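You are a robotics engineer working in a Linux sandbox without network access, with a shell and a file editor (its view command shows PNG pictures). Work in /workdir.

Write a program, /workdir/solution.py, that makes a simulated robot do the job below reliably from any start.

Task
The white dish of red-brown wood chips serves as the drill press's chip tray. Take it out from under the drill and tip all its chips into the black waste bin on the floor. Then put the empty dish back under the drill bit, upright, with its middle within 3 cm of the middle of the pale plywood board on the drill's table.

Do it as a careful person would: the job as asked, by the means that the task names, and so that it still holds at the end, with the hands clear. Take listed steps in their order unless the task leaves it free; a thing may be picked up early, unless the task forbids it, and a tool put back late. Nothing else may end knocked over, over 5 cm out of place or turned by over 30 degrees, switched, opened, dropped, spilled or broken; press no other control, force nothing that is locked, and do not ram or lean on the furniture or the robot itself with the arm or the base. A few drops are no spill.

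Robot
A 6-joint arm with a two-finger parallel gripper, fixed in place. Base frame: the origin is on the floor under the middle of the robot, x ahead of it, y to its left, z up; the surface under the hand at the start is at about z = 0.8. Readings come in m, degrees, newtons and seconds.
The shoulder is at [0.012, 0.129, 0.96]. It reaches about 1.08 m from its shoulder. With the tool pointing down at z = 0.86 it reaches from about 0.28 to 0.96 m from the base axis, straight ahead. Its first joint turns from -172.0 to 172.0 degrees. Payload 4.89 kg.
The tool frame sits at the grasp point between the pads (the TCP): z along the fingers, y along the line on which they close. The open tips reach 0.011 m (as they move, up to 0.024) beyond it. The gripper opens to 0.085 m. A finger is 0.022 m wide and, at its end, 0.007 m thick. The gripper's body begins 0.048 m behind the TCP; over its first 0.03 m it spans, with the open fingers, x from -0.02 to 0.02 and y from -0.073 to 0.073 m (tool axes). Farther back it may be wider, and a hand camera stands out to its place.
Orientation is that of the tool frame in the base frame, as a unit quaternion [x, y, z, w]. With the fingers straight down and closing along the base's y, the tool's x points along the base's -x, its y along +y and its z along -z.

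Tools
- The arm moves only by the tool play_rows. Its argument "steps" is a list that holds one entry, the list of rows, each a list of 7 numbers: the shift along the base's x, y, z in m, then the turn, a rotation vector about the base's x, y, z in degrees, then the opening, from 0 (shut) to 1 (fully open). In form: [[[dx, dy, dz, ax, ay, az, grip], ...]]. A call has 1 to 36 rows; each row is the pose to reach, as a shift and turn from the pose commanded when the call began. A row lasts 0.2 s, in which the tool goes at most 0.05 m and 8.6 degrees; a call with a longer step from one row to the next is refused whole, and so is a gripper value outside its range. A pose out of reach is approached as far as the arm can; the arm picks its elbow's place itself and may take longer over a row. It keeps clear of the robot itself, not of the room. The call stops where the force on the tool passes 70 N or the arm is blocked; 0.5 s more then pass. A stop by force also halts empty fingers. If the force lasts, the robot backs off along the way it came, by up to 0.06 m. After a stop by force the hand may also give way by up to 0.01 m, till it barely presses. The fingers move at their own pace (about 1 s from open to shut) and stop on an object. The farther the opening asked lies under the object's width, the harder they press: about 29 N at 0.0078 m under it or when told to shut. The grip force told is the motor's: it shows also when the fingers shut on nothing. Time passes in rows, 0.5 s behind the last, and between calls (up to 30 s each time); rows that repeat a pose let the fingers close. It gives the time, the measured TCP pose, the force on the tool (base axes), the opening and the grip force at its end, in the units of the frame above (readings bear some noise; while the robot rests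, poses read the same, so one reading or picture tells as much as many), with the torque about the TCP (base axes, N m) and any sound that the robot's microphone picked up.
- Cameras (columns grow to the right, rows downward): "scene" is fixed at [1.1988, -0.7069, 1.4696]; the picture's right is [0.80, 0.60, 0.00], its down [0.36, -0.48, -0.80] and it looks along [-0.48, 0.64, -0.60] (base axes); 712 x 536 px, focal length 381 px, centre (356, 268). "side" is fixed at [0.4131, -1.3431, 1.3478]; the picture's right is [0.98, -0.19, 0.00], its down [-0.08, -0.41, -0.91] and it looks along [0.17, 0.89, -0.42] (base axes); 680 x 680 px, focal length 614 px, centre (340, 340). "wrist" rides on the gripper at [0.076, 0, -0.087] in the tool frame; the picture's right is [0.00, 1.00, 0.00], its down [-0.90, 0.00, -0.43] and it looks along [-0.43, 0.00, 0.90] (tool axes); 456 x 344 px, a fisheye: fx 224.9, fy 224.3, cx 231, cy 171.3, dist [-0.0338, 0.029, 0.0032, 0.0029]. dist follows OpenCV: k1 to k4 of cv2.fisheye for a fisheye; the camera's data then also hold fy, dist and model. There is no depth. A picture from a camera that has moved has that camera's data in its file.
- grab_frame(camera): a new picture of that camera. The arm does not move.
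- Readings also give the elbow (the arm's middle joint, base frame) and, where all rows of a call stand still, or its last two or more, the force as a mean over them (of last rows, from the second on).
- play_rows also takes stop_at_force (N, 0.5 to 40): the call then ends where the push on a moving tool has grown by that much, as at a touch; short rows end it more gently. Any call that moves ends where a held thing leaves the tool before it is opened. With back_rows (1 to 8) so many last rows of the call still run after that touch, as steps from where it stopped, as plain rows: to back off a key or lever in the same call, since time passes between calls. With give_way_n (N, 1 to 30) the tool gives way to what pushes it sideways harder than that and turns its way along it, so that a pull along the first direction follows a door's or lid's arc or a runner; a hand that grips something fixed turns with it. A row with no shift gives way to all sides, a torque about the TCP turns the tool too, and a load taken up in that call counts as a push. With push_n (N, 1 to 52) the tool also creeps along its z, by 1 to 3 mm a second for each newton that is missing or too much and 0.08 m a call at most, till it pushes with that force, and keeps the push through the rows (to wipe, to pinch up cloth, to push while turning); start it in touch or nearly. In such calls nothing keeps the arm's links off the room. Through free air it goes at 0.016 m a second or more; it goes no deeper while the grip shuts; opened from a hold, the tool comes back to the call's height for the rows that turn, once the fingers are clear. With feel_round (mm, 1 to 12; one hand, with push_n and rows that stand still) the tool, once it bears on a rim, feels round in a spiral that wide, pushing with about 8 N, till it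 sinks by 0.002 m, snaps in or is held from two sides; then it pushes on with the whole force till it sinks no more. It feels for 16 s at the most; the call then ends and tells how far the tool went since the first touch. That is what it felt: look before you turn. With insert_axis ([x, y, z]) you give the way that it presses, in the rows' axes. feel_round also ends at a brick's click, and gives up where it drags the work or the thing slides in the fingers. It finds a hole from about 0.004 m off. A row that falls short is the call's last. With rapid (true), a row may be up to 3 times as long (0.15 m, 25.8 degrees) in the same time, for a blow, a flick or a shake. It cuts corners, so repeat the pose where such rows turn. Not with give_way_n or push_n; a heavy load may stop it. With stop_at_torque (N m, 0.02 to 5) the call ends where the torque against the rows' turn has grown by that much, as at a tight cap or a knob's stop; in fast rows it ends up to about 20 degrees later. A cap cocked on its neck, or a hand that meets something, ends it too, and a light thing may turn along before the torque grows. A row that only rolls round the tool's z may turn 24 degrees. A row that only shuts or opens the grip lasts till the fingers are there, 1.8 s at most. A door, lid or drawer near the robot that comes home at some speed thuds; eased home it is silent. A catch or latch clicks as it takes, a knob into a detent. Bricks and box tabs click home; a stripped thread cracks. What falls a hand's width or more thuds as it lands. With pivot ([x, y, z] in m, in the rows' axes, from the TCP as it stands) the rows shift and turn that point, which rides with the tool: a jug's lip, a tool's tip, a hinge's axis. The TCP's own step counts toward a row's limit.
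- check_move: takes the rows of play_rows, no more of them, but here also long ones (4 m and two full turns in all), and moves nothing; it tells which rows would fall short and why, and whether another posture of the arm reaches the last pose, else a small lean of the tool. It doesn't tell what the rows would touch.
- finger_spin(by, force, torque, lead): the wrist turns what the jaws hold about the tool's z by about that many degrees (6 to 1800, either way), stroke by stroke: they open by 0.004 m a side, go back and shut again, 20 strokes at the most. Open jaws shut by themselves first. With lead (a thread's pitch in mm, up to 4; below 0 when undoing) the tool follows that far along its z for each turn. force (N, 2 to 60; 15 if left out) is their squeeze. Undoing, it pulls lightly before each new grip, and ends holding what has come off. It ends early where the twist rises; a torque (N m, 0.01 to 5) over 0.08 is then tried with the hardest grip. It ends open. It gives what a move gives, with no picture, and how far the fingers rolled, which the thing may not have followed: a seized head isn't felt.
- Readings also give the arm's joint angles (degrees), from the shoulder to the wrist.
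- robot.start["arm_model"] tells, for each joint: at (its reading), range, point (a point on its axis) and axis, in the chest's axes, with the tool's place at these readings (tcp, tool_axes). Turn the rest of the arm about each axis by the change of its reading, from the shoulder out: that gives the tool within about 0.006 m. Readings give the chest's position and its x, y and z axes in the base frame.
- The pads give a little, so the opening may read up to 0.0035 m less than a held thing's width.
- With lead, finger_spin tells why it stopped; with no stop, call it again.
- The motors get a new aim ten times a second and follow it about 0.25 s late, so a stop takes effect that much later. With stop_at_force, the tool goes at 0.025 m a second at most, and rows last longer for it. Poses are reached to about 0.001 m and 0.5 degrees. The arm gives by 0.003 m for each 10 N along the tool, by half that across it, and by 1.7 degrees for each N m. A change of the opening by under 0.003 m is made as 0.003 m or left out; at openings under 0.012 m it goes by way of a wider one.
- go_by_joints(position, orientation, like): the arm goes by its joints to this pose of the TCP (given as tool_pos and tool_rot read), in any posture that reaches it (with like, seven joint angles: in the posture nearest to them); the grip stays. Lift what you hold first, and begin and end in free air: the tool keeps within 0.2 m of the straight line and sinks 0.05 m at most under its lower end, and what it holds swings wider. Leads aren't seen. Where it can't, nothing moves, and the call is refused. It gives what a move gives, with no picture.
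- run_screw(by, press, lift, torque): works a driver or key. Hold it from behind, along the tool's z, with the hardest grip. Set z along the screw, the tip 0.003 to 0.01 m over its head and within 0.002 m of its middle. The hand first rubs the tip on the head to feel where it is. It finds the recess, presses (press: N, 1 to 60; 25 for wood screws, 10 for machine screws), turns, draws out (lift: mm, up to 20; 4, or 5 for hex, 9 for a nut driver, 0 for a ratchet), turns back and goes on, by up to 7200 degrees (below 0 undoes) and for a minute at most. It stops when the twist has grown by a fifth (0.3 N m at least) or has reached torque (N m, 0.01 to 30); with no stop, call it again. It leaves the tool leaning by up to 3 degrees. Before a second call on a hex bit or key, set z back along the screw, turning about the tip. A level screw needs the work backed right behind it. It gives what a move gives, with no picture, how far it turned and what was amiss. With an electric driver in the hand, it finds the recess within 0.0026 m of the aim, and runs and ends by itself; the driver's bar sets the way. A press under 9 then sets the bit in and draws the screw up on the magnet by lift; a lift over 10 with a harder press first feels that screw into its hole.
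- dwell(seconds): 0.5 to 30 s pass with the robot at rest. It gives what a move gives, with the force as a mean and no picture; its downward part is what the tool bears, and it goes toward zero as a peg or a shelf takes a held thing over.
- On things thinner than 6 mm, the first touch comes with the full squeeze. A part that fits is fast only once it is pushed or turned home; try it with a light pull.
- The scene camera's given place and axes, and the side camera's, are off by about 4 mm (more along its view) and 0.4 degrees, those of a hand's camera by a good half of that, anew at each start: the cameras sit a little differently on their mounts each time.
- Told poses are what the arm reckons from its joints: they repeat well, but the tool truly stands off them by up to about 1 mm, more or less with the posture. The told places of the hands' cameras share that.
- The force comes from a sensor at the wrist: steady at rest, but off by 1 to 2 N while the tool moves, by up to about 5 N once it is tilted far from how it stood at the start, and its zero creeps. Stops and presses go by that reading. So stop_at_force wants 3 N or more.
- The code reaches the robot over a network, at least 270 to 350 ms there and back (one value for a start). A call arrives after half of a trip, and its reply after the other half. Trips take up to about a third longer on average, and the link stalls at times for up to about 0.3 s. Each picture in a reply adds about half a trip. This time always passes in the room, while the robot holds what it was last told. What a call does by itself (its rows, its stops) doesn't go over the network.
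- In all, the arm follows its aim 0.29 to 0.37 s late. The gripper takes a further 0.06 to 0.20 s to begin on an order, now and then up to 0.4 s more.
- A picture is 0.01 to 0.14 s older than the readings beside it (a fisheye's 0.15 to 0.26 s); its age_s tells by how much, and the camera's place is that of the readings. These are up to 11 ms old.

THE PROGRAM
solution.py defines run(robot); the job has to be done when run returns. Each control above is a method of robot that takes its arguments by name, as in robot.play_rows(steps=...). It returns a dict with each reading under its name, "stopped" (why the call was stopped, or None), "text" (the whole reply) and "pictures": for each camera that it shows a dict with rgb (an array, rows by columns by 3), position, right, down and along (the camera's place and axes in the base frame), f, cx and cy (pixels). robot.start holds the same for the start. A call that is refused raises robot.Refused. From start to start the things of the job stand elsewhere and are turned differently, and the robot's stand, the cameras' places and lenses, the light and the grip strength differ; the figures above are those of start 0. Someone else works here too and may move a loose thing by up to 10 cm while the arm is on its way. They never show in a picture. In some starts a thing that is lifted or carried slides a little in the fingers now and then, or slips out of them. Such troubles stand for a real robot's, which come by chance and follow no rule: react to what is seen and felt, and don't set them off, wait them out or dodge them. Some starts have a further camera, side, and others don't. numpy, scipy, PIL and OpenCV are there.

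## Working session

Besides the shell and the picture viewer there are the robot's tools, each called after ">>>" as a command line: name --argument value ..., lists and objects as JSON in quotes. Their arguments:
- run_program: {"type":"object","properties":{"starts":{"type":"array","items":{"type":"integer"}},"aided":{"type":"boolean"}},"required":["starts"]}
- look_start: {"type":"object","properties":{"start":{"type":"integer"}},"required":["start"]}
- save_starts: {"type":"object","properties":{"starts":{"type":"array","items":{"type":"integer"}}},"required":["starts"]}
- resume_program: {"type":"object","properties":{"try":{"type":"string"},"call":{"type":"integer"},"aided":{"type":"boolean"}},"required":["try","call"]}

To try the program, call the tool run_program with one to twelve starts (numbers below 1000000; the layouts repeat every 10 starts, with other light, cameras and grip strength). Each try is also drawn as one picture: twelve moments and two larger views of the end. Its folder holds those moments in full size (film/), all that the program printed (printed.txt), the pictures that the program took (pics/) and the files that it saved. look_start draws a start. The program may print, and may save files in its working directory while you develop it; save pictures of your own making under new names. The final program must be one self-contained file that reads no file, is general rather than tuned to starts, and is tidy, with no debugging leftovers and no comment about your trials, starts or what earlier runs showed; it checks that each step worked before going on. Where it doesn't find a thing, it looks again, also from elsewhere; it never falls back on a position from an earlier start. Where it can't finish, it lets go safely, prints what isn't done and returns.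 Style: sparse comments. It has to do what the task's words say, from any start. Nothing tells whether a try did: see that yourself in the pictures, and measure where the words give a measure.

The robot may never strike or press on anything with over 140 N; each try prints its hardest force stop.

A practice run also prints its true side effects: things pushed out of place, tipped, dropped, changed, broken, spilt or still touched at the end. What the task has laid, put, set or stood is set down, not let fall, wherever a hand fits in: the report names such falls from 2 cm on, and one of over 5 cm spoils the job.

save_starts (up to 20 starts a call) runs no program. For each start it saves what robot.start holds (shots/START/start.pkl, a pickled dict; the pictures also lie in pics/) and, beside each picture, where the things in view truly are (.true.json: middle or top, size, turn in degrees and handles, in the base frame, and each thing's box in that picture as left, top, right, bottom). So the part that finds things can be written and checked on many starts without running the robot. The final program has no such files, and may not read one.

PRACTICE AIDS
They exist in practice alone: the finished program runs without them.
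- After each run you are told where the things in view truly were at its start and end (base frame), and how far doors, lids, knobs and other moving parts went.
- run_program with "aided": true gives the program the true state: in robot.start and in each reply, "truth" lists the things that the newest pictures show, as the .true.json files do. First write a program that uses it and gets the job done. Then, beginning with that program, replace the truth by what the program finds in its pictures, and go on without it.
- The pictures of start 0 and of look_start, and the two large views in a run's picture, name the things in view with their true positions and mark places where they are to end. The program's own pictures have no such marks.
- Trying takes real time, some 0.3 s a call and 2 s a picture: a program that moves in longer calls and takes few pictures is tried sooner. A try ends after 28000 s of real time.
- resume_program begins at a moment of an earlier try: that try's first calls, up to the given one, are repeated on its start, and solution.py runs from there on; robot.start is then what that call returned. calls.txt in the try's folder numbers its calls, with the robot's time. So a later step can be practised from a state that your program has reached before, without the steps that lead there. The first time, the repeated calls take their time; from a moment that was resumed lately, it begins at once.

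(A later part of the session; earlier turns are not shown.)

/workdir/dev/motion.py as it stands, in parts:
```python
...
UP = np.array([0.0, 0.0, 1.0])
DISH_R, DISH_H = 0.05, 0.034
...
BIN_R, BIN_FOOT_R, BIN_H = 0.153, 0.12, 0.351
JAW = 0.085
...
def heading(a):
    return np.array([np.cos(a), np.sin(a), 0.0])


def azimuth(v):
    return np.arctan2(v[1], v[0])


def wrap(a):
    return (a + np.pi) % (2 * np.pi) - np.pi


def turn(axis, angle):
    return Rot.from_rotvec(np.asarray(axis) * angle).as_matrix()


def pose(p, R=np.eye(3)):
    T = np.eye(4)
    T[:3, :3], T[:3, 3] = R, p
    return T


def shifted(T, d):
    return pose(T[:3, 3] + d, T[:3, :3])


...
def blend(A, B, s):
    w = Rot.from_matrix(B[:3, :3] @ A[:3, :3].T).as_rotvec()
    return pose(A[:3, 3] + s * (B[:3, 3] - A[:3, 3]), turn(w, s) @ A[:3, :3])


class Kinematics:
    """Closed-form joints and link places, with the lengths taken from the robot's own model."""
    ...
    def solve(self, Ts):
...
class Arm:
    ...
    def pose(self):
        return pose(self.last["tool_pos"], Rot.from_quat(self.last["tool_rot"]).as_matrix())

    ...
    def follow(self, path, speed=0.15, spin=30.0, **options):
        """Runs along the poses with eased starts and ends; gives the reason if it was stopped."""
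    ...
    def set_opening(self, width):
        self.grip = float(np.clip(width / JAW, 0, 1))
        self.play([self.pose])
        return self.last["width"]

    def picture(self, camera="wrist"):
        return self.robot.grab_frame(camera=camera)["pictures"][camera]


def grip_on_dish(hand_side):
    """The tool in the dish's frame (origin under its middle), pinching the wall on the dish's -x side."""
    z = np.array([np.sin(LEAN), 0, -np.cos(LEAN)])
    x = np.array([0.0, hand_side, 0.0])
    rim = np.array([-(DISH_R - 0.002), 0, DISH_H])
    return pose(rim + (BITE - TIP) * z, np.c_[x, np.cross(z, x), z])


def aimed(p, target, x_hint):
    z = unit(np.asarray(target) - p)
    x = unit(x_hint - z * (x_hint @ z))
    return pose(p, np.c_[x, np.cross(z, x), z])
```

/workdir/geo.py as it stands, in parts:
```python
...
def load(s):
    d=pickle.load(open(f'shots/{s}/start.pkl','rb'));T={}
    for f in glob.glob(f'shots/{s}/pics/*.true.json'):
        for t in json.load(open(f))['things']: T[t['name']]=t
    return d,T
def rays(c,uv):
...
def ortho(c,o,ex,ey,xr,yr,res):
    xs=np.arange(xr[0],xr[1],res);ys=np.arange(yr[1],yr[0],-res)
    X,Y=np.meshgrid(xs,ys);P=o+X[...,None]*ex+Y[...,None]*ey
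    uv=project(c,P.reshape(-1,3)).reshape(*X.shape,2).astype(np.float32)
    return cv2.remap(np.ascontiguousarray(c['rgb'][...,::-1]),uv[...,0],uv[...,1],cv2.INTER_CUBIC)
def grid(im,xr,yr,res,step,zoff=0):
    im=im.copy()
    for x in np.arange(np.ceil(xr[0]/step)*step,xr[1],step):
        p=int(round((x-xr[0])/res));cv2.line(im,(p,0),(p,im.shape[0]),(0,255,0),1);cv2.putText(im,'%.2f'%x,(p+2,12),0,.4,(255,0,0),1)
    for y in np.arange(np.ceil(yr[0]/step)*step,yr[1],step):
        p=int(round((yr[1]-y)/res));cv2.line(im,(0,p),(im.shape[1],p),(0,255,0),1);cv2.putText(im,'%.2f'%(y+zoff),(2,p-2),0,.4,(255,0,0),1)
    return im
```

>>> run_program --starts '[8]' --aided true

```text
start 8: the program ran to its end; ended at 29 s after 19 calls; force stops 0; side effects: oil dish is still touched; picture: runs/002_start8/film.png
truly, at the start (base frame, m): oil dish middle [0.473, 0.692, 0.999], turned -81.0 degrees; waste bin middle [0.834, -0.124, 0.175], turned -118.0 degrees; plywood backer board top [0.478, 0.69, 0.982], turned -45.0 degrees; drill press switch middle [0.431, 0.653, 1.332], turned to -25.0 degrees (shut -25.0, open 25.0); drill chuck middle [0.495, 0.707, 1.181], turned to 0.0 degrees (shut 0.0, open 360.0); drill quill middle [0.495, 0.707, 1.289], slid to 0.0 (shut 0.0, open 0.06); quill lock lever middle [0.434, 0.753, 1.28], turned to 70.0 degrees (shut 0.0, open 70.0); plywood board middle [0.479, 0.689, 0.978], turned -45.0 degrees; grip mat middle [0.495, 0.686, 0.972], its own corners [[0.256, 0.737, 0.972], [0.539, 0.453, 0.972], [0.695, 0.592, 0.972], [0.467, 0.948, 0.972]], 100% lying open; feed handle middle [0.605, 0.667, 1.327], turned to 0.0 degrees (shut 0.0, open 170.0); drill press table middle [0.496, 0.699, 0.954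], slid to 0.0 (shut 0.0, open 0.04)
truly, at the end (base frame, m): oil dish middle [0.366, 0.586, 1.009], turned -81.0 degrees; waste bin middle [0.834, -0.124, 0.175], turned -118.0 degrees; plywood backer board top [0.478, 0.69, 0.982], turned -45.0 degrees; plywood board middle [0.479, 0.689, 0.978], turned -45.0 degrees; grip mat middle [0.495, 0.686, 0.972], its own corners [[0.256, 0.737, 0.972], [0.539, 0.453, 0.972], [0.695, 0.592, 0.972], [0.467, 0.948, 0.972]], 100% lying open; drill press table middle [0.496, 0.699, 0.954], slid to 0.0 (shut 0.0, open 0.04); drill chuck middle [0.495, 0.707, 1.181], turned to 0.0 degrees (shut 0.0, open 360.0); drill press switch middle [0.431, 0.653, 1.332], turned to -25.0 degrees (shut -25.0, open 25.0); quill lock lever middle [0.434, 0.753, 1.28], turned to 70.0 degrees (shut 0.0, open 70.0); drill quill middle [0.495, 0.707, 1.289], slid to 0.0 (shut 0.0, open 0.06); feed handle middle [0.605, 0.667, 1.327], turned to 0.0 degrees (shut 0.0, open 170.0); support roller middle [0.752, 0.42, 0.962], turned to -0.0 degrees (shut 0.0, open 360.0)
truly, parts that move: drill press switch turns from -25 (shut) to 25 (open) degrees: -25 at the start, -25 to -25 on the way, -25 at the end; drill chuck turns from 0 (shut) to 360 (open) degrees: 0 at the start, 0 to 0 on the way, 0 at the end; drill quill slides from 0 (shut) to 60 (open) mm: 0 at the start, 0 to 0 on the way, 0 at the end; quill lock lever turns from 0 (shut) to 70 (open) degrees: 70 at the start, 70 to 70 on the way, 70 at the end; feed handle turns from 0 (shut) to 170 (open) degrees: 0 at the start, 0 to 0 on the way, 0 at the end; drill press table slides from 0 (shut) to 40 (open) mm: 0 at the start, 0 to 0 on the way, 0 at the end; table crank turns from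 0 (shut) to 1800 (open) degrees: 0 at the start, 0 to 0 on the way, 0 at the end; support roller turns from 0 (shut) to 360 (open) degrees: -0 at the start, -0 to -0 on the way, -0 at the end
 {'time_s': 11.3, 'tool_pos': [0.3926, 0.6116, 1.0789], 'contact_force': [1.4, 0.0, -1.3], 'wrist_torque': [0.05, 0.11, 0.07], 'width': 0.0303, 'grasp_force': 0.0, 'joint angles': [51.3, 16.0, 0.0, 90.6, 131.4, 92.6, 96.1], 'stopped': None} []
pre {'time_s': 14.1, 'tool_pos': [0.4266, 0.6462, 1.0545], 'contact_force': [1.0, -0.5, -0.5], 'wrist_torque': [0.09, 0.09, 0.07], 'width': 0.0303, 'grasp_force': 0.0, 'joint angles': [50.9, 23.1, 0.0, 84.5, 132.4, 92.6, 95.1], 'stopped': None} []
taken
{'name': 'oil dish', 'centre': [0.473, 0.692, 0.999], 'size': [0.1, 0.098, 0.034], 'yaw': -81.0, 'tilt': 0, 'foot_top_z': [0.982, 1.016]}
in {'time_s': 17.4, 'tool_pos': [0.4374, 0.6552, 1.0224], 'contact_force': [0.7, -0.5, -0.8], 'wrist_torque': [0.08, 0.03, 0.05], 'width': 0.0303, 'grasp_force': 0.2, 'joint angles': [50.5, 26.2, 0.0, 84.9, 136.0, 92.0, 94.9], 'stopped': None} []
shut {'time_s': 20.0, 'tool_pos': [0.4373, 0.6552, 1.0225], 'contact_force': [0.5, -0.5, -0.7], 'wrist_torque': [0.09, -0.02, 0.06], 'width': 0.006, 'grasp_force': 43.0, 'joint angles': [50.5, 26.2, 0.0, 84.9, 136.0, 92.0, 94.9], 'stopped': None} []
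time_s: 20.0
tool_pos: [0.4373, 0.6552, 1.0225]
tool_rot: [0.373, 0.903, 0.2, 0.081]
contact_force: [0.5, -0.5, -0.7]
mean force: [0.62, -0.54, -0.77]
wrist_torque: [0.09, -0.02, 0.06]
width: 0.006
grasp_force: 43.0
joint angles: [50.5, 26.2, 0.0, 84.9, 136.0, 92.0, 94.9]
elbow: [0.1739, 0.149, 1.3409]
joints allow a turn about the tool's z of: [80.0, -270.0]
chest position: [0.0, -0.0, 0.96]
chest axes: [[1.0, 0.0, 0.0], [0.0, 1.0, 0.0], [0.0, 0.0, 1.0]]
{'name': 'oil dish', 'centre': [0.473, 0.692, 0.999], 'size': [0.1, 0.098, 0.034], 'yaw': -81.0, 'tilt': 1, 'foot_top_z': [0.982, 1.017]}
lift {'time_s': 22.3, 'tool_pos': [0.4371, 0.6564, 1.031], 'contact_force': [0.7, -0.5, -2.5], 'wrist_torque': [0.05, 0.07, 0.05], 'width': 0.006, 'grasp_force': 42.7, 'joint angles': [50.7, 25.9, 0.0, 84.2, 135.1, 92.4, 95.5], 'stopped': None} []
{'name': 'oil dish', 'centre': [0.473, 0.692, 1.008], 'size': [0.1, 0.098, 0.034], 'yaw': -81.0, 'tilt': 1, 'foot_top_z': [0.99, 1.026]}
out {'time_s': 27.1, 'tool_pos': [0.3302, 0.55, 1.0317], 'contact_force': [1.6, -0.1, -2.3], 'wrist_torque': [-0.01, 0.2, 0.07], 'width': 0.006, 'grasp_force': 43.1, 'joint angles': [52.5, 7.6, 0.0, 108.4, 140.9, 93.1, 96.7], 'stopped': None} []
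{'name': 'oil dish', 'centre': [0.366, 0.586, 1.009], 'size': [0.1, 0.098, 0.034], 'yaw': -81.0, 'tilt': 1, 'foot_top_z': [0.991, 1.026]}
```

```bash
cd /workdir; ls runs/002_start8 runs/002_start8/pics; head -30 runs/002_start8/printed.txt; cat runs/002_start8/calls.txt | cut -c1-150
cat > sheet.py <<'E'
import cv2,sys,glob,numpy as np
def sheet(files,out='pics/z.png',cols=3,w=660,h=498):
    ims=[]
    for f in files:
        im=cv2.resize(cv2.imread(f),(w,h),interpolation=cv2.INTER_CUBIC);cv2.putText(im,f.split('/')[-1][:-4],(5,20),0,.6,(0,0,255),2);ims.append(im)
    while len(ims)%cols: ims.append(ims[0]*0)
    cv2.imwrite(out,np.vstack([np.hstack(ims[i:i+cols]) for i in range(0,len(ims),cols)]))
if __name__=='__main__':
    cols=int(sys.argv[1]);w=min(660,1900//cols);sheet(sys.argv[2:],cols=cols,w=w,h=w*344//456)
E
python3 sheet.py 3 $(ls runs/002_start8/pics/*.png | grep -v 000_ | head -9)
```

```text
runs/002_start8:
calls.txt
film
film.png
pics
printed.txt
solution.py

runs/002_start8/pics:
000_scene.json
000_scene.png
000_side.json
000_side.png
000_wrist.json
000_wrist.png
002_wrist.json
002_wrist.png
005_wrist.json
005_wrist.png
007_wrist.json
007_wrist.png
010_wrist.json
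010_wrist.png
012_wrist.json
012_wrist.png
015_wrist.json
015_wrist.png
017_wrist.json
017_wrist.png
018_side.json
018_side.png
021_wrist.json
021_wrist.png
022_side.json
022_side.png
023_scene.json
023_scene.png
[[49.44566212 -0.71741811 79.43570054 78.71828244 90.         49.44566212]]
survey {'time_s': 3.1, 'tool_pos': [0.2537, 0.4542, 1.2406], 'contact_force': [2.1, -0.2, -1.5], 'wrist_torque': [0.08, 0.13, 0.12], 'width': 0.0852, 'grasp_force': 0.1, 'joint angles': [56.7, -15.9, 0.0, 102.9, 119.0, 101.1, 25.2], 'stopped': None} []
time_s: 3.1
tool_pos: [0.2537, 0.4542, 1.2406]
tool_rot: [-0.234, 0.928, 0.11, 0.267]
contact_force: [2.1, -0.2, -1.5]
wrist_torque: [0.08, 0.13, 0.12]
width: 0.0852
grasp_force: 0.1
joint angles: [56.7, -15.9, 0.0, 102.9, 119.0, 101.1, 25.2]
elbow: [-0.0101, -0.0932, 1.369]
out of reach, approached as far as the arm can: row 11 (row 11: the arm would meet the robot's body; short by 0.004 m and 7.0 degrees)
joints allow a turn about the tool's z of: [150.0, -200.0]
chest position: [0.0, -0.0, 0.96]
chest axes: [[1.0, 0.0, 0.0], [0.0, 1.0, 0.0], [0.0, 0.0, 1.0]]
[[ 56.63131177 -15.85397036 102.85575396 118.94609863 100.95113448
   25.18328815]]
look {'time_s': 8.0, 'tool_pos': [0.3363, 0.5489, 1.1423], 'contact_force': [1.8, 1.0, -2.1], 'wrist_torque': [0.05, -0.07, 0.07], 'width': 0.0852, 'grasp_force': 0.0, 'joint angles': [53.2, 0.2, 0.0, 115.4, 166.7, 96.4, 95.2], 'stopped': None} []
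look2 {'time_s': 11.3, 'tool_pos': [0.3926, 0.6116, 1.0789], 'contact_force': [1.4, 0.0, -1.3], 'wrist_torque': [0.05, 0.11, 0.07], 'width': 0.0303, 'grasp_force': 0.0, 'joint angles': [51.3, 16.0, 0.0, 90.6, 131.4, 92.6, 96.1], 'stopped': None} []
pre {'time_s': 14.1, 'tool_pos': [0.4266, 0.6462, 1.0545], 'contact_force': [1.0, -0.5, -0.5], 'wrist_torque': [0.09, 0.09, 0.07], 'width': 0.0303, 'grasp_force': 0.0, 'joint angles': [50.9, 23.1, 0.0, 84.5, 132.4, 92.6, 95.1], 'stopped': None} []
taken
{'name': 'oil dish', 'centre': [0.473, 0.692, 0.999], 'size': [0.1, 0.098, 0.034], 'yaw': -81.0, 'tilt': 0, 'foot_top_z': [0.982, 1.016]}
in {'time_s': 17.4, 'tool_pos': [0.4374, 0.6552, 1.0224], 'contact_force': [0.7, -0.5, -0.8], 'wrist_torque': [0.08, 0.03, 0.05], 'width': 0.0303, 'grasp_force': 0.2, 'joint angles': [50.5, 26.2, 0.0, 84.9, 136.0, 92.0, 94.9], 'stopped': None} []
shut {'time_s': 20.0, 'tool_pos': [0.4373, 0.6552, 1.0225], 'contact_force': [0.5, -0.5, -0.7], 'wrist_torque': [0.09, -0.02, 0.06], 'width': 0.006, 'grasp_force': 43.0, 'joint angles': [50.5, 26.2, 0.0, 84.9, 136.0, 92.0, 94.9], 'stopped': None} []
time_s: 20.0
tool_pos: [0.4373, 0.6552, 1.0225]
tool_rot: [0.373, 0.903, 0.2, 0.081]
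contact_force: [0.5, -0.5, -0.7]
mean force: [0.62, -0.54, -0.77]
wrist_torque: [0.09, -0.02, 0.06]
1 3.1 s play_rows
2 3.5 s grab_frame
3 8.0 s play_rows
4 8.6 s grab_frame
5 11.3 s play_rows
6 11.7 s grab_frame
7 14.1 s play_rows
8 14.5 s grab_frame
9 17.4 s play_rows
10 17.8 s grab_frame
11 20.0 s play_rows
12 20.4 s grab_frame
13 22.3 s play_rows
14 22.7 s grab_frame
15 23.2 s grab_frame
16 27.1 s play_rows
17 27.5 s grab_frame
18 28.0 s grab_frame
19 28.6 s grab_frame
```

View /workdir/pics/z.png

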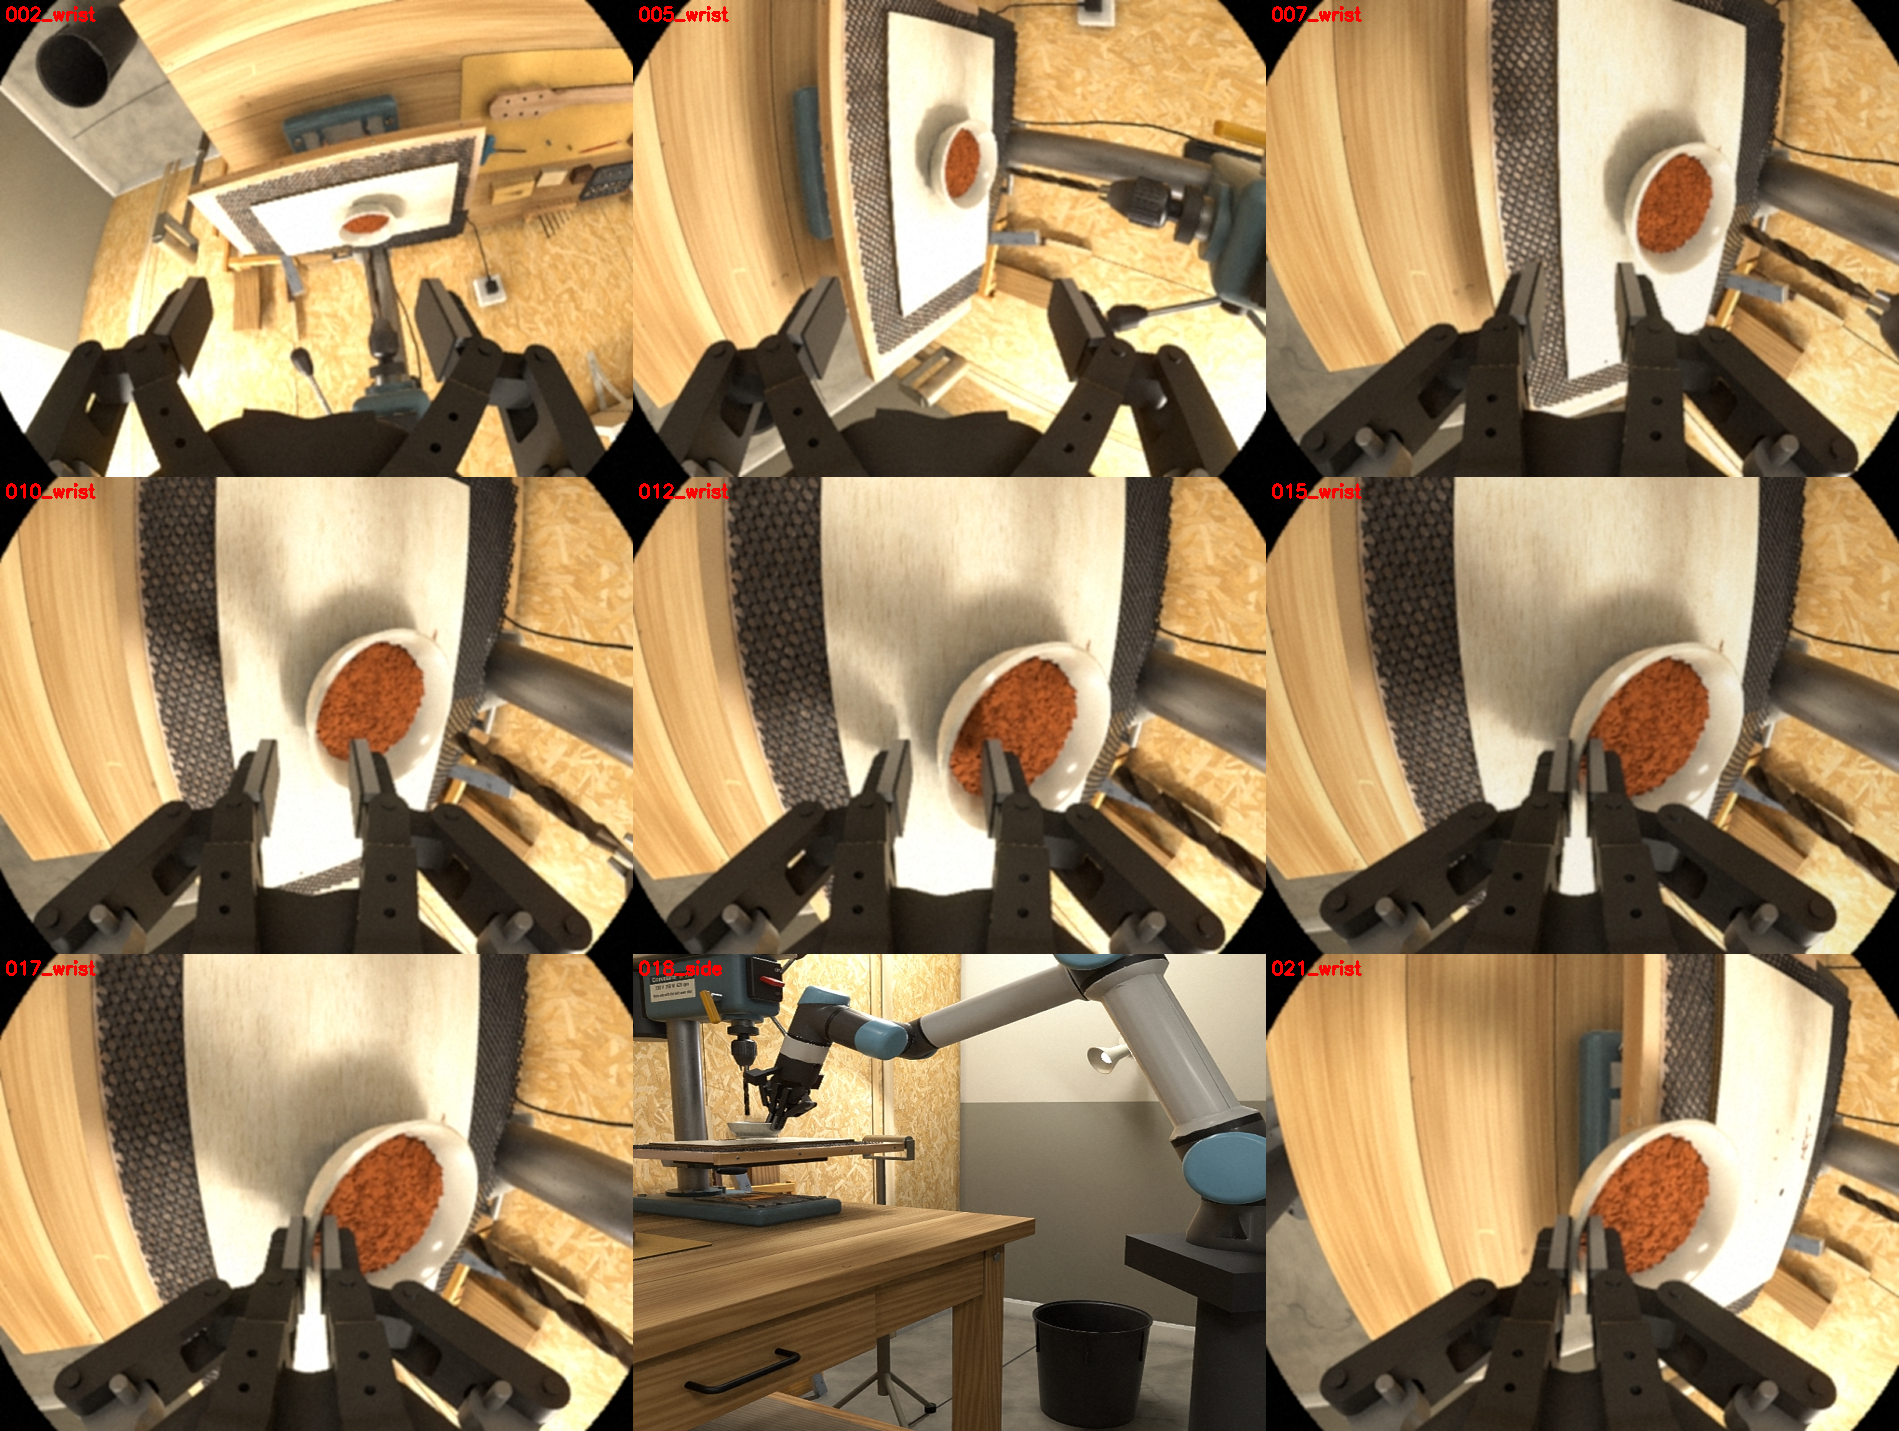

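```bash
cd /workdir; python3 -c "
from geo import *
def tri(L):
    A=np.zeros((3,3));b=np.zeros(3)
    for s,cam,uv in L:
        c=load(s)[0]['pictures'][cam];d=rays(c,uv)[0];M=np.eye(3)-np.outer(d,d);A+=M;b+=M@c['position']
    return np.linalg.solve(A,b)
k=712/660;j=536/500
print(tri([(0,'scene',(150*k,201*j)),(3,'scene',(100*k,243*j)),(9,'scene',(117*k,238*j)),(7,'scene',(148*k,192*j))]))
ims=[]
for s in [3,9,13,16]:
  for cam in ['scene']:
    d,T=load(s);c=d['pictures'][cam]
    xr=(-.4,.4);yr=(-.4,.4)
    ims.append(grid(ortho(c,np.array([0,0,0.8]),np.array([1,0,0]),np.array([0,1,0]),xr,yr,.002),xr,yr,.002,.1))
cv2.imwrite('pics/z.png',np.hstack(ims))
"
```

```text
[-0.09615167 -0.15912096  0.78668542]
```

View /workdir/pics/z.png

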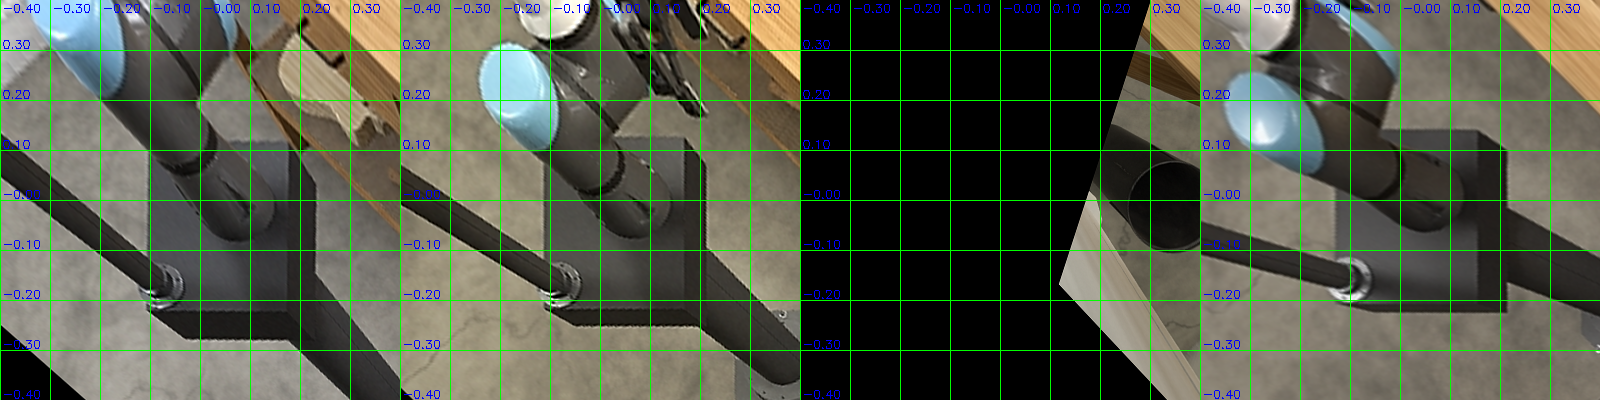

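```bash
cd /workdir; cat > dev/plan.py <<'E'


# Fixed parts around the board as boxes: along it, toward the column and above its top.
FIXTURES = np.array([
    [-2.00, 0.26, -0.43, 0.50, -1.00, -0.18],  # bench
    [-0.22, 0.25, -0.14, 0.25, -0.18, 0.00],  # drill table
    [0.35, 0.42, -0.11, 0.11, -1.00, 0.01],  # roller stand
    [-0.005, 0.005, 0.019, 0.029, 0.057, 0.17],  # bit
    [-0.025, 0.025, 0.00, 0.05, 0.165, 0.27],  # chuck
    [-0.07, 0.07, -0.055, 0.40, 0.26, 0.45],  # head
    [-0.03, 0.02, -0.08, 0.00, 0.32, 0.37],  # switch
    [-0.09, 0.09, -0.09, 0.40, 0.42, 0.56],  # belt cover
    [0.07, 0.17, -0.02, 0.30, 0.18, 0.52],  # feed handle
    [-0.10, -0.06, 0.00, 0.05, 0.26, 0.35],  # quill lock
    [-2.00, 2.00, 0.45, 0.60, -1.00, 1.50],  # wall
])
HAND_BALLS = np.array([[0, 0.035, -0.05, 0.015], [0, -0.035, -0.05, 0.015], [0, 0.045, -0.075, 0.018],
                       [0, -0.045, -0.075, 0.018], [0, 0, -0.1, 0.042], [0, 0, -0.14, 0.042], [0, 0, -0.19, 0.042],
                       [0.08, 0, -0.095, 0.03]])
TIP_ANGLE = np.radians(125)


def box_distance(points, boxes):
    gap = np.maximum(boxes[:, 0::2] - points[..., None, :], points[..., None, :] - boxes[:, 1::2])
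    return np.linalg.norm(np.maximum(gap, 0), axis=-1).min(-1)


def assess(kin, path, board=None, bin_at=None):
    """Smallest margins along a path: to the joints' limits and the arm's reach (over 0 is good), and to the room."""
    path = np.asarray(path)
    q, chain, reach = kin.solve(path)
    joints = min((q - kin.limits[:, 0]).min() - 0.1, (kin.limits[:, 1] - q).min() - 0.1,
                 np.sin(q[:, 4]).min() - 0.35, 10 * (reach.min() - 0.012))
    hand = np.einsum("nij,kj->nki", path[:, :3, :3], HAND_BALLS[:, :3]) + path[:, None, :3, 3]
    forearm = chain[:, :1] + np.linspace(0, 1, 7)[:, None] * (chain[:, 1:2] - chain[:, :1])
    balls = np.concatenate([hand, forearm, chain[:, 2:]], 1)
    radii = np.r_[HAND_BALLS[:, 3], [0.055] * 9]
    own = np.linalg.norm(hand[:, :, None] - forearm[:, None], axis=-1) - HAND_BALLS[:, 3, None] - 0.055
    joints = min(joints, 10 * (own.min() - 0.01))
    room = 1.0
    if board is not None:
        room = (box_distance((balls - board[:3, 3]) @ board[:3, :3], FIXTURES) - radii).min()
    if bin_at is not None:
        off = np.maximum(np.linalg.norm(balls[..., :2] - bin_at[:2], axis=-1) - BIN_R, 0)
        room = min(room, (np.hypot(off, np.maximum(balls[..., 2] - BIN_H, 0)) - radii).min())
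    return joints, room


def swing(kin, A, B, yaw, steps=16):
    """From A to B on an arc round the arm's base, while the hand turns by yaw about the vertical."""
    a, b = A[:3, 3] - kin.origin, B[:3, 3] - kin.origin
    sweep = wrap(azimuth(b) - azimuth(a))
    unturned = pose(A[:3, 3], turn(UP, -yaw) @ B[:3, :3])
    path = []
    for s in np.linspace(0, 1, steps + 1)[1:]:
        radius = (1 - s) * np.hypot(*a[:2]) + s * np.hypot(*b[:2])
        p = kin.origin + radius * heading(azimuth(a) + s * sweep) + UP * ((1 - s) * a[2] + s * b[2])
        path.append(pose(p, turn(UP, s * yaw) @ blend(A, unturned, s)[:3, :3]))
    return path


def line(A, B, steps=6):
    return [blend(A, B, s) for s in np.linspace(0, 1, steps + 1)[1:]]


def tipping(lip, toward, lip_side, hold, angles):
    """Tool poses that tip the dish about a point of its rim, which stays at lip."""
    on_rim = DISH_R * heading(lip_side) + DISH_H * UP
    level = turn(UP, toward - lip_side)
    turns = [turn(np.cross(UP, heading(toward)), a) @ level for a in angles]
    return [pose(lip - R @ on_rim, R) @ hold for R in turns]


def plan_pour(kin, start, hold, board, bin_at):
    """The lowest and roomiest way to tip the dish into the bin: (way to the bin, way down, tipping)."""
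    outward = azimuth(bin_at - kin.origin)
    start_yaw = azimuth((start @ np.linalg.inv(hold))[:3, 0])
    angles = np.linspace(0, TIP_ANGLE, 14)
    options = []
    for height in np.arange(0.08, 0.5, 0.04):
        for short in (0.0, 0.025, 0.05):
            for lip_side in np.radians([0, -30, 30, -60, 60]):
                for toward in outward + np.radians(np.arange(0, 360, 20)):
                    lip = bin_at - 0.025 * heading(toward) - short * heading(outward)
                    lip[2] = BIN_H + height
                    options.append((height + 3 * short + 0.03 * abs(lip_side), lip, toward, lip_side))
    best, best_cost = None, np.inf
    for cost, lip, toward, lip_side in sorted(options, key=lambda o: o[0]):
        if cost >= best_cost:
            break
        tip = tipping(lip, toward, lip_side, hold, angles)
        joints, room = assess(kin, tip, board, bin_at)
        if joints < 0 or room < 0.04:
            continue
        above = shifted(tip[0], UP * (start[2, 3] - tip[0][2, 3]))
        down = line(above, tip[0])
        least = wrap(toward - lip_side - start_yaw)
        for yaw in (least, least - np.sign(least) * 2 * np.pi):
            way = swing(kin, start, above, yaw)
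            joints, room = assess(kin, [start] + way + down + tip, board, bin_at)
            total = cost + 0.015 * abs(yaw) + 2 * max(0.08 - room, 0) + 0.2 * max(0.2 - joints, 0)
            if joints > 0 and room > 0.04 and total < best_cost:
                best, best_cost = (way, down, tip, (lip, toward - outward, lip_side, yaw, joints, room)), total
    return best
E
cat dev/motion.py dev/plan.py > lib.py; python3 -c "
from lib import *
from geo import load
import time
for s in range(10):
    d,T=load(s);k=Kinematics(d)
    b=T['plywood backer board'];B=pose(b['top'],turn(UP,np.radians(b['yaw'])))
    binp=np.array(T['waste bin']['centre'])
    for side in (1,-1):
        G=grip_on_dish(side)
        D=B@pose([0,-0.2,0.08],turn(UP,np.pi/2))
        t=time.time();r=plan_pour(k,D@G,G,B,binp)
        if r is None: print(s,side,None);continue
        lip,tw,ls,yaw,j,room=r[3]
        print(s,side,(lip-binp*[1,1,0]).round(2),np.degrees([wrap(tw),ls,yaw]).round(),round(j,2),round(room,3),round(time.time()-t,1),np.degrees(k.solve([D@G]+r[0]+r[1]+r[2])[0][[0,22,-1]]).round().tolist())
"
```

```text
0 1 [0.   0.02 0.71] [ -80.  -30. -112.] 0.1 0.07 2.4 [[16.0, -16.0, 118.0, 125.0, 78.0, 63.0], [-12.0, 49.0, 97.0, 161.0, 110.0, 143.0], [-49.0, 87.0, 26.0, -1.0, 31.0, 44.0]]
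0 -1 [0.01 0.02 0.59] [-100.    0. -162.] 0.02 0.066 1.6 [[16.0, -16.0, 118.0, 125.0, 78.0, -117.0], [-11.0, 72.0, 61.0, 125.0, 114.0, 18.0], [-50.0, 97.0, 22.0, 4.0, 24.0, -113.0]]
1 1 None
1 -1 None
2 1 [-0.02  0.03  0.79] [ -80.  -30. -109.] 0.04 0.094 3.4 [[17.0, 0.0, 105.0, 127.0, 78.0, 64.0], [-9.0, 42.0, 95.0, 152.0, 110.0, 142.0], [-45.0, 83.0, 23.0, -9.0, 31.0, 43.0]]
2 -1 [-0.01  0.03  0.67] [-100.    0. -159.] 0.01 0.07 2.8 [[17.0, 0.0, 105.0, 127.0, 78.0, -116.0], [-7.0, 66.0, 59.0, 118.0, 114.0, 18.0], [-45.0, 90.0, 25.0, -1.0, 24.0, -114.0]]
3 1 [-0.02  0.04  0.63] [-80. -60. -92.] 0.01 0.088 2.4 [[17.0, 0.0, 105.0, 127.0, 78.0, 64.0], [-28.0, 57.0, 104.0, 186.0, 98.0, 108.0], [-60.0, 100.0, 22.0, -15.0, 28.0, -3.0]]
3 -1 [-0.01  0.03  0.59] [-100.    0. -172.] 0.02 0.152 2.0 [[17.0, 0.0, 105.0, 127.0, 78.0, -116.0], [-20.0, 71.0, 61.0, 125.0, 114.0, 18.0], [-59.0, 97.0, 22.0, 4.0, 24.0, -113.0]]
4 1 [0.01 0.02 0.55] [ -80.  -30. -130.] 0.13 0.067 1.1 [[16.0, -16.0, 118.0, 125.0, 78.0, 63.0], [-29.0, 66.0, 99.0, 180.0, 110.0, 143.0], [-68.0, 98.0, 28.0, 13.0, 33.0, 45.0]]
4 -1 [0.02 0.02 0.47] [-100.    0. -180.] 0.01 0.124 0.5 [[16.0, -16.0, 118.0, 125.0, 78.0, -117.0], [-27.0, 80.0, 65.0, 137.0, 114.0, 19.0], [-69.0, 106.0, 23.0, 16.0, 26.0, -111.0]]
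5 1 [-0.    0.02  0.71] [ -80.  -30. -104.] 0.14 0.054 2.6 [[22.0, -1.0, 106.0, 128.0, 81.0, 69.0], [-3.0, 48.0, 101.0, 164.0, 110.0, 143.0], [-41.0, 83.0, 37.0, 5.0, 32.0, 44.0]]
5 -1 [0.01 0.02 0.63] [-100.    0. -154.] 0.03 0.043 2.3 [[22.0, -1.0, 106.0, 128.0, 81.0, -111.0], [-2.0, 65.0, 68.0, 125.0, 114.0, 18.0], [-42.0, 87.0, 39.0, 11.0, 25.0, -112.0]]
6 1 [0.01 0.02 0.51] [-80. -60. -95.] 0.07 0.08 0.8 [[19.0, -8.0, 112.0, 127.0, 80.0, 67.0], [-31.0, 72.0, 110.0, 206.0, 98.0, 107.0], [-68.0, 102.0, 41.0, 11.0, 31.0, 4.0]]
6 -1 [0.02 0.02 0.43] [-100.    0. -175.] 0.03 0.084 0.3 [[19.0, -8.0, 112.0, 127.0, 80.0, -113.0], [-23.0, 82.0, 70.0, 145.0, 114.0, 19.0], [-67.0, 104.0, 34.0, 27.0, 28.0, -109.0]]
7 1 [-0.02  0.02  0.83] [-40. -60. -37.] 0.21 0.095 4.3 [[13.0, -7.0, 111.0, 126.0, 77.0, 61.0], [-31.0, 16.0, 136.0, 172.0, 74.0, 53.0], [-41.0, 79.0, 33.0, -2.0, 59.0, 28.0]]
7 -1 [-0.01  0.02  0.43] [-120.   30. -207.] 0.01 0.047 2.0 [[13.0, -7.0, 111.0, 126.0, 77.0, -119.0], [-11.0, 85.0, 56.0, 119.0, 102.0, 63.0], [-52.0, 103.0, 45.0, 27.0, 26.0, -93.0]]
8 1 [-0.05  0.03  0.67] [-80. -60. -74.] 0.0 0.119 4.6 [[53.0, -2.0, 108.0, 130.0, 93.0, 97.0], [-10.0, 52.0, 106.0, 182.0, 98.0, 108.0], [-42.0, 95.0, 29.0, -15.0, 28.0, -3.0]]
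8 -1 [-0.04  0.03  0.63] [-100.    0. -154.] 0.01 0.095 4.1 [[53.0, -2.0, 108.0, 130.0, 93.0, -83.0], [-2.0, 68.0, 62.0, 122.0, 114.0, 18.0], [-41.0, 92.0, 27.0, 4.0, 24.0, -113.0]]
9 1 None
9 -1 None
```

```bash
cd /workdir; cat > dev/explore2.py <<'E'

def truth(reply, name):
    for t in reply.get("truth", []):
        if t["name"] == name:
            return t

def show(tag, arm):
    r = arm.last
    print(tag, {k: r.get(k) for k in ["time_s", "tool_pos", "contact_force", "mean force", "width", "joint angles", "stopped"]}, [l for l in r["text"].split("\n") if ("reach" in l or "sound" in l or "hear" in l)])

def run(robot):
    arm = Arm(robot)
    kin = Kinematics(robot.start)
    b = truth(robot.start, "plywood backer board")
    o = np.array(b["top"]); yaw = np.radians(b["yaw"])
    B = pose(o, turn(UP, yaw))
    u, v = heading(yaw), heading(yaw + np.pi / 2)
    binp = np.array(truth(robot.start, "waste bin")["centre"])
    G = grip_on_dish(-1)
    T = aimed(o - 0.2 * v + 0.16 * UP, o - 0.03 * v, u)
    arm.follow([shifted(T, -0.05 * v + 0.03 * UP), T]); show("look", arm)
    r = robot.grab_frame(camera="wrist")
    dish = np.array(truth(r, "oil dish")["centre"]); dish[2] = o[2]
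    D = pose(dish, turn(UP, azimuth(v)))
    Tg = D @ G
    arm.grip = 0.03 / JAW
    arm.follow([shifted(Tg, -0.03 * Tg[:3, 2] + 0.03 * UP - 0.05 * v)]); show("look2", arm); arm.picture()
    arm.follow([shifted(Tg, -0.035 * Tg[:3, 2])], 0.08); show("pre", arm); arm.picture()
    arm.follow([Tg], 0.04, stop_at_force=6); show("in", arm)
    arm.set_opening(0); show("shut", arm)
    arm.follow([shifted(Tg, 0.009 * UP)], 0.03); show("lift", arm); arm.picture()
    out = shifted(Tg, 0.009 * UP + (-0.13 - (dish - o) @ v) * v)
    front = shifted(out, 0.06 * UP - 0.03 * v)
    arm.follow([out, front], 0.08); show("out", arm); arm.picture()
    way, down, tip, info = plan_pour(kin, front, G, B, binp)
    print(info)
    arm.follow(way, 0.15); show("way", arm); arm.picture(); arm.picture("scene")
    arm.follow(down, 0.15); show("down", arm); arm.picture()
    for k in range(1, 14):
        arm.follow([tip[k]], 0.1, 20)
        r = robot.dwell(seconds=0.5); print(k * 125 / 13, r["text"].replace("\n", "|"))
        if k >= 3:
            arm.picture()
        if k in (5, 7, 13):
            arm.picture("scene")
    arm.follow(tip[::-1]); show("level", arm); arm.picture()
    arm.follow(down[::-1] + way[::-1] + [front], 0.2); show("back", arm); arm.picture()
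    Tp = pose(o, turn(UP, azimuth(v))) @ G
    arm.follow([shifted(Tp, 0.009 * UP - 0.13 * v), shifted(Tp, 0.009 * UP)], 0.08); show("over", arm); arm.picture()
    arm.follow([shifted(Tp, -0.005 * UP)], 0.01, stop_at_force=4); show("set", arm); print(arm.last["text"])
    arm.set_opening(0.03); show("open", arm); arm.picture()
    arm.follow([shifted(Tp, -0.035 * Tp[:3, 2]), shifted(Tp, -0.03 * Tp[:3, 2] + 0.03 * UP - 0.05 * v)], 0.06); show("off", arm); arm.picture()
    arm.follow([T]); arm.picture()
E
cat dev/motion.py dev/plan.py dev/explore2.py > solution.py
```

```text
(no output)
```

>>> run_program --starts '[5]' --aided true

```text
start 5: the program ran to its end; ended at 126 s after 71 calls; force stops 0; side effects: oil dish tipped; oil dish was dropped, not set down; picture: runs/003_start5/film.png
truly, at the start (base frame, m): oil dish middle [0.644, 0.639, 0.999], turned 64.0 degrees; waste bin middle [0.762, -0.106, 0.175], turned -102.0 degrees; plywood backer board top [0.69, 0.549, 0.982], turned -45.0 degrees; drill press switch middle [0.643, 0.512, 1.332], turned to -25.0 degrees (shut -25.0, open 25.0); drill chuck middle [0.707, 0.566, 1.181], turned to 0.0 degrees (shut 0.0, open 360.0); quill lock lever middle [0.646, 0.611, 1.28], turned to 70.0 degrees (shut 0.0, open 70.0); drill quill middle [0.707, 0.566, 1.289], slid to 0.0 (shut 0.0, open 0.06); plywood board middle [0.691, 0.548, 0.978], turned -45.0 degrees; grip mat middle [0.707, 0.544, 0.972], its own corners [[0.468, 0.595, 0.972], [0.752, 0.312, 0.972], [0.908, 0.45, 0.972], [0.679, 0.806, 0.972]], 100% lying open; drill press table middle [0.708, 0.557, 0.954], slid to 0.0 (shut 0.0, open 0.04); feed handle middle [0.817, 0.526, 1.327], turned to 0.0 degrees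 (shut 0.0, open 170.0)
truly, at the end (base frame, m): oil dish middle [0.659, 0.342, 0.817], turned -78.0 degrees; waste bin middle [0.762, -0.106, 0.175], turned -102.0 degrees; plywood backer board top [0.69, 0.549, 0.982], turned -45.0 degrees; drill chuck middle [0.707, 0.566, 1.181], turned to 0.0 degrees (shut 0.0, open 360.0); drill press switch middle [0.643, 0.512, 1.332], turned to -25.0 degrees (shut -25.0, open 25.0); plywood board middle [0.691, 0.548, 0.978], turned -45.0 degrees; quill lock lever middle [0.646, 0.611, 1.28], turned to 70.0 degrees (shut 0.0, open 70.0); drill quill middle [0.707, 0.566, 1.289], slid to 0.0 (shut 0.0, open 0.06); grip mat middle [0.707, 0.544, 0.972], its own corners [[0.468, 0.595, 0.972], [0.752, 0.312, 0.972], [0.908, 0.45, 0.972], [0.679, 0.806, 0.972]], 100% lying open; drill press table middle [0.708, 0.557, 0.954], slid to 0.0 (shut 0.0, open 0.04); feed handle middle [0.817, 0.526, 1.327], turned to 0.0 degrees (shut 0.0, open 170.0)
truly, parts that move: drill press switch turns from -25 (shut) to 25 (open) degrees: -25 at the start, -25 to -25 on the way, -25 at the end; drill chuck turns from 0 (shut) to 360 (open) degrees: 0 at the start, 0 to 0 on the way, 0 at the end; quill lock lever turns from 0 (shut) to 70 (open) degrees: 70 at the start, 70 to 70 on the way, 70 at the end; drill quill slides from 0 (shut) to 60 (open) mm: 0 at the start, 0 to 0 on the way, 0 at the end; drill press table slides from 0 (shut) to 40 (open) mm: 0 at the start, 0 to 0 on the way, 0 at the end; feed handle turns from 0 (shut) to 170 (open) degrees: 0 at the start, 0 to 0 on the way, 0 at the end; table crank turns from 0 (shut) to 1800 (open) degrees: 0 at the start, 0 to 0 on the way, 0 at the end; support roller turns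 from 0 (shut) to 360 (open) degrees: -0 at the start, -0 to -0 on the way, -0 at the end
torque: [0.38, -0.08, 0.01]|width: 0.0043|grasp_force: 26.8|joint angles: [-40.9, 74.0, 0.0, 57.4, 40.6, 22.3, -90.7]|elbow: [0.3731, -0.2621, 1.0768]|chest position: [-0.0001, -0.0, 0.9601]|chest axes: [[1.0, 0.0, 0.0], [0.0, 1.0, 0.0], [0.0, 0.0, 1.0]]
125.0 time_s: 90.6|tool_pos: [0.7493, -0.1416, 0.7099]|tool_rot: [0.104, 0.634, 0.756, 0.125]|contact_force: [0.7, -1.9, -3.5]|mean force: [0.53, -1.72, -3.5]|wrist_torque: [0.41, -0.12, 0.16]|width: 0.0043|grasp_force: 27.2|joint angles: [-41.8, 86.3, 0.0, 39.3, 11.3, 25.0, -112.2]|elbow: [0.381, -0.2771, 0.987]|chest position: [-0.0001, -0.0, 0.9601]|chest axes: [[1.0, 0.0, 0.0], [0.0, 1.0, 0.0], [0.0, 0.0, 1.0]]
level {'time_s': 97.7, 'tool_pos': [0.8019, 0.0133, 0.6378], 'contact_force': [0.6, -0.3, -1.2], 'mean force': None, 'width': 0.0043, 'joint angles': [-1.8, 65.1, 0.0, 67.9, 125.3, 113.7, 18.5], 'stopped': None} []
back {'time_s': 107.3, 'tool_pos': [0.602, 0.3741, 1.0916], 'contact_force': [1.1, -0.3, -0.2], 'mean force': None, 'width': 0.0, 'joint angles': [27.1, 12.2, 0.0, 93.3, 128.6, 101.4, -65.0], 'stopped': 'stopped in row 14: the held thing left the tool; the commanded pose is now the measured one'} ['heard: thud']
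over {'time_s': 112.8, 'tool_pos': [0.6539, 0.5136, 1.0313], 'contact_force': [-0.5, -0.4, 0.0], 'mean force': None, 'width': 0.0, 'joint angles': [28.9, 29.0, 0.0, 79.2, 132.4, 83.2, -104.6], 'stopped': None} []
set {'time_s': 116.5, 'tool_pos': [0.654, 0.5123, 1.0173], 'contact_force': [-0.1, 0.1, -0.3], 'mean force': None, 'width': 0.0, 'joint angles': [28.8, 29.5, 0.0, 80.6, 134.3, 83.2, -104.7], 'stopped': None} []
time_s: 116.5
tool_pos: [0.654, 0.5123, 1.0173]
tool_rot: [0.901, -0.374, 0.083, -0.201]
contact_force: [-0.1, 0.1, -0.3]
wrist_torque: [0.06, -0.01, -0.02]
width: 0.0
grasp_force: 22.1
joint angles: [28.8, 29.5, 0.0, 80.6, 134.3, 83.2, -104.7]
elbow: [0.24, 0.1069, 1.33]
joints allow a turn about the tool's z of: [280.0, -70.0]
chest position: [-0.0001, -0.0, 0.9601]
chest axes: [[1.0, 0.0, 0.0], [0.0, 1.0, 0.0], [0.0, 0.0, 1.0]]
open {'time_s': 118.3, 'tool_pos': [0.654, 0.5124, 1.0173], 'contact_force': [-0.4, 0.7, 0.0], 'mean force': [-0.14, 0.29, 0.01], 'width': 0.03, 'joint angles': [29.0, 29.5, 0.0, 80.5, 134.2, 83.7, -104.7], 'stopped': None} []
off {'time_s': 122.2, 'tool_pos': [0.61, 0.4686, 1.0799], 'contact_force': [-0.4, 0.2, -0.4], 'mean force': None, 'width': 0.03, 'joint angles': [27.1, 18.8, 0.0, 86.6, 129.2, 82.3, -106.5], 'stopped': None} []
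```

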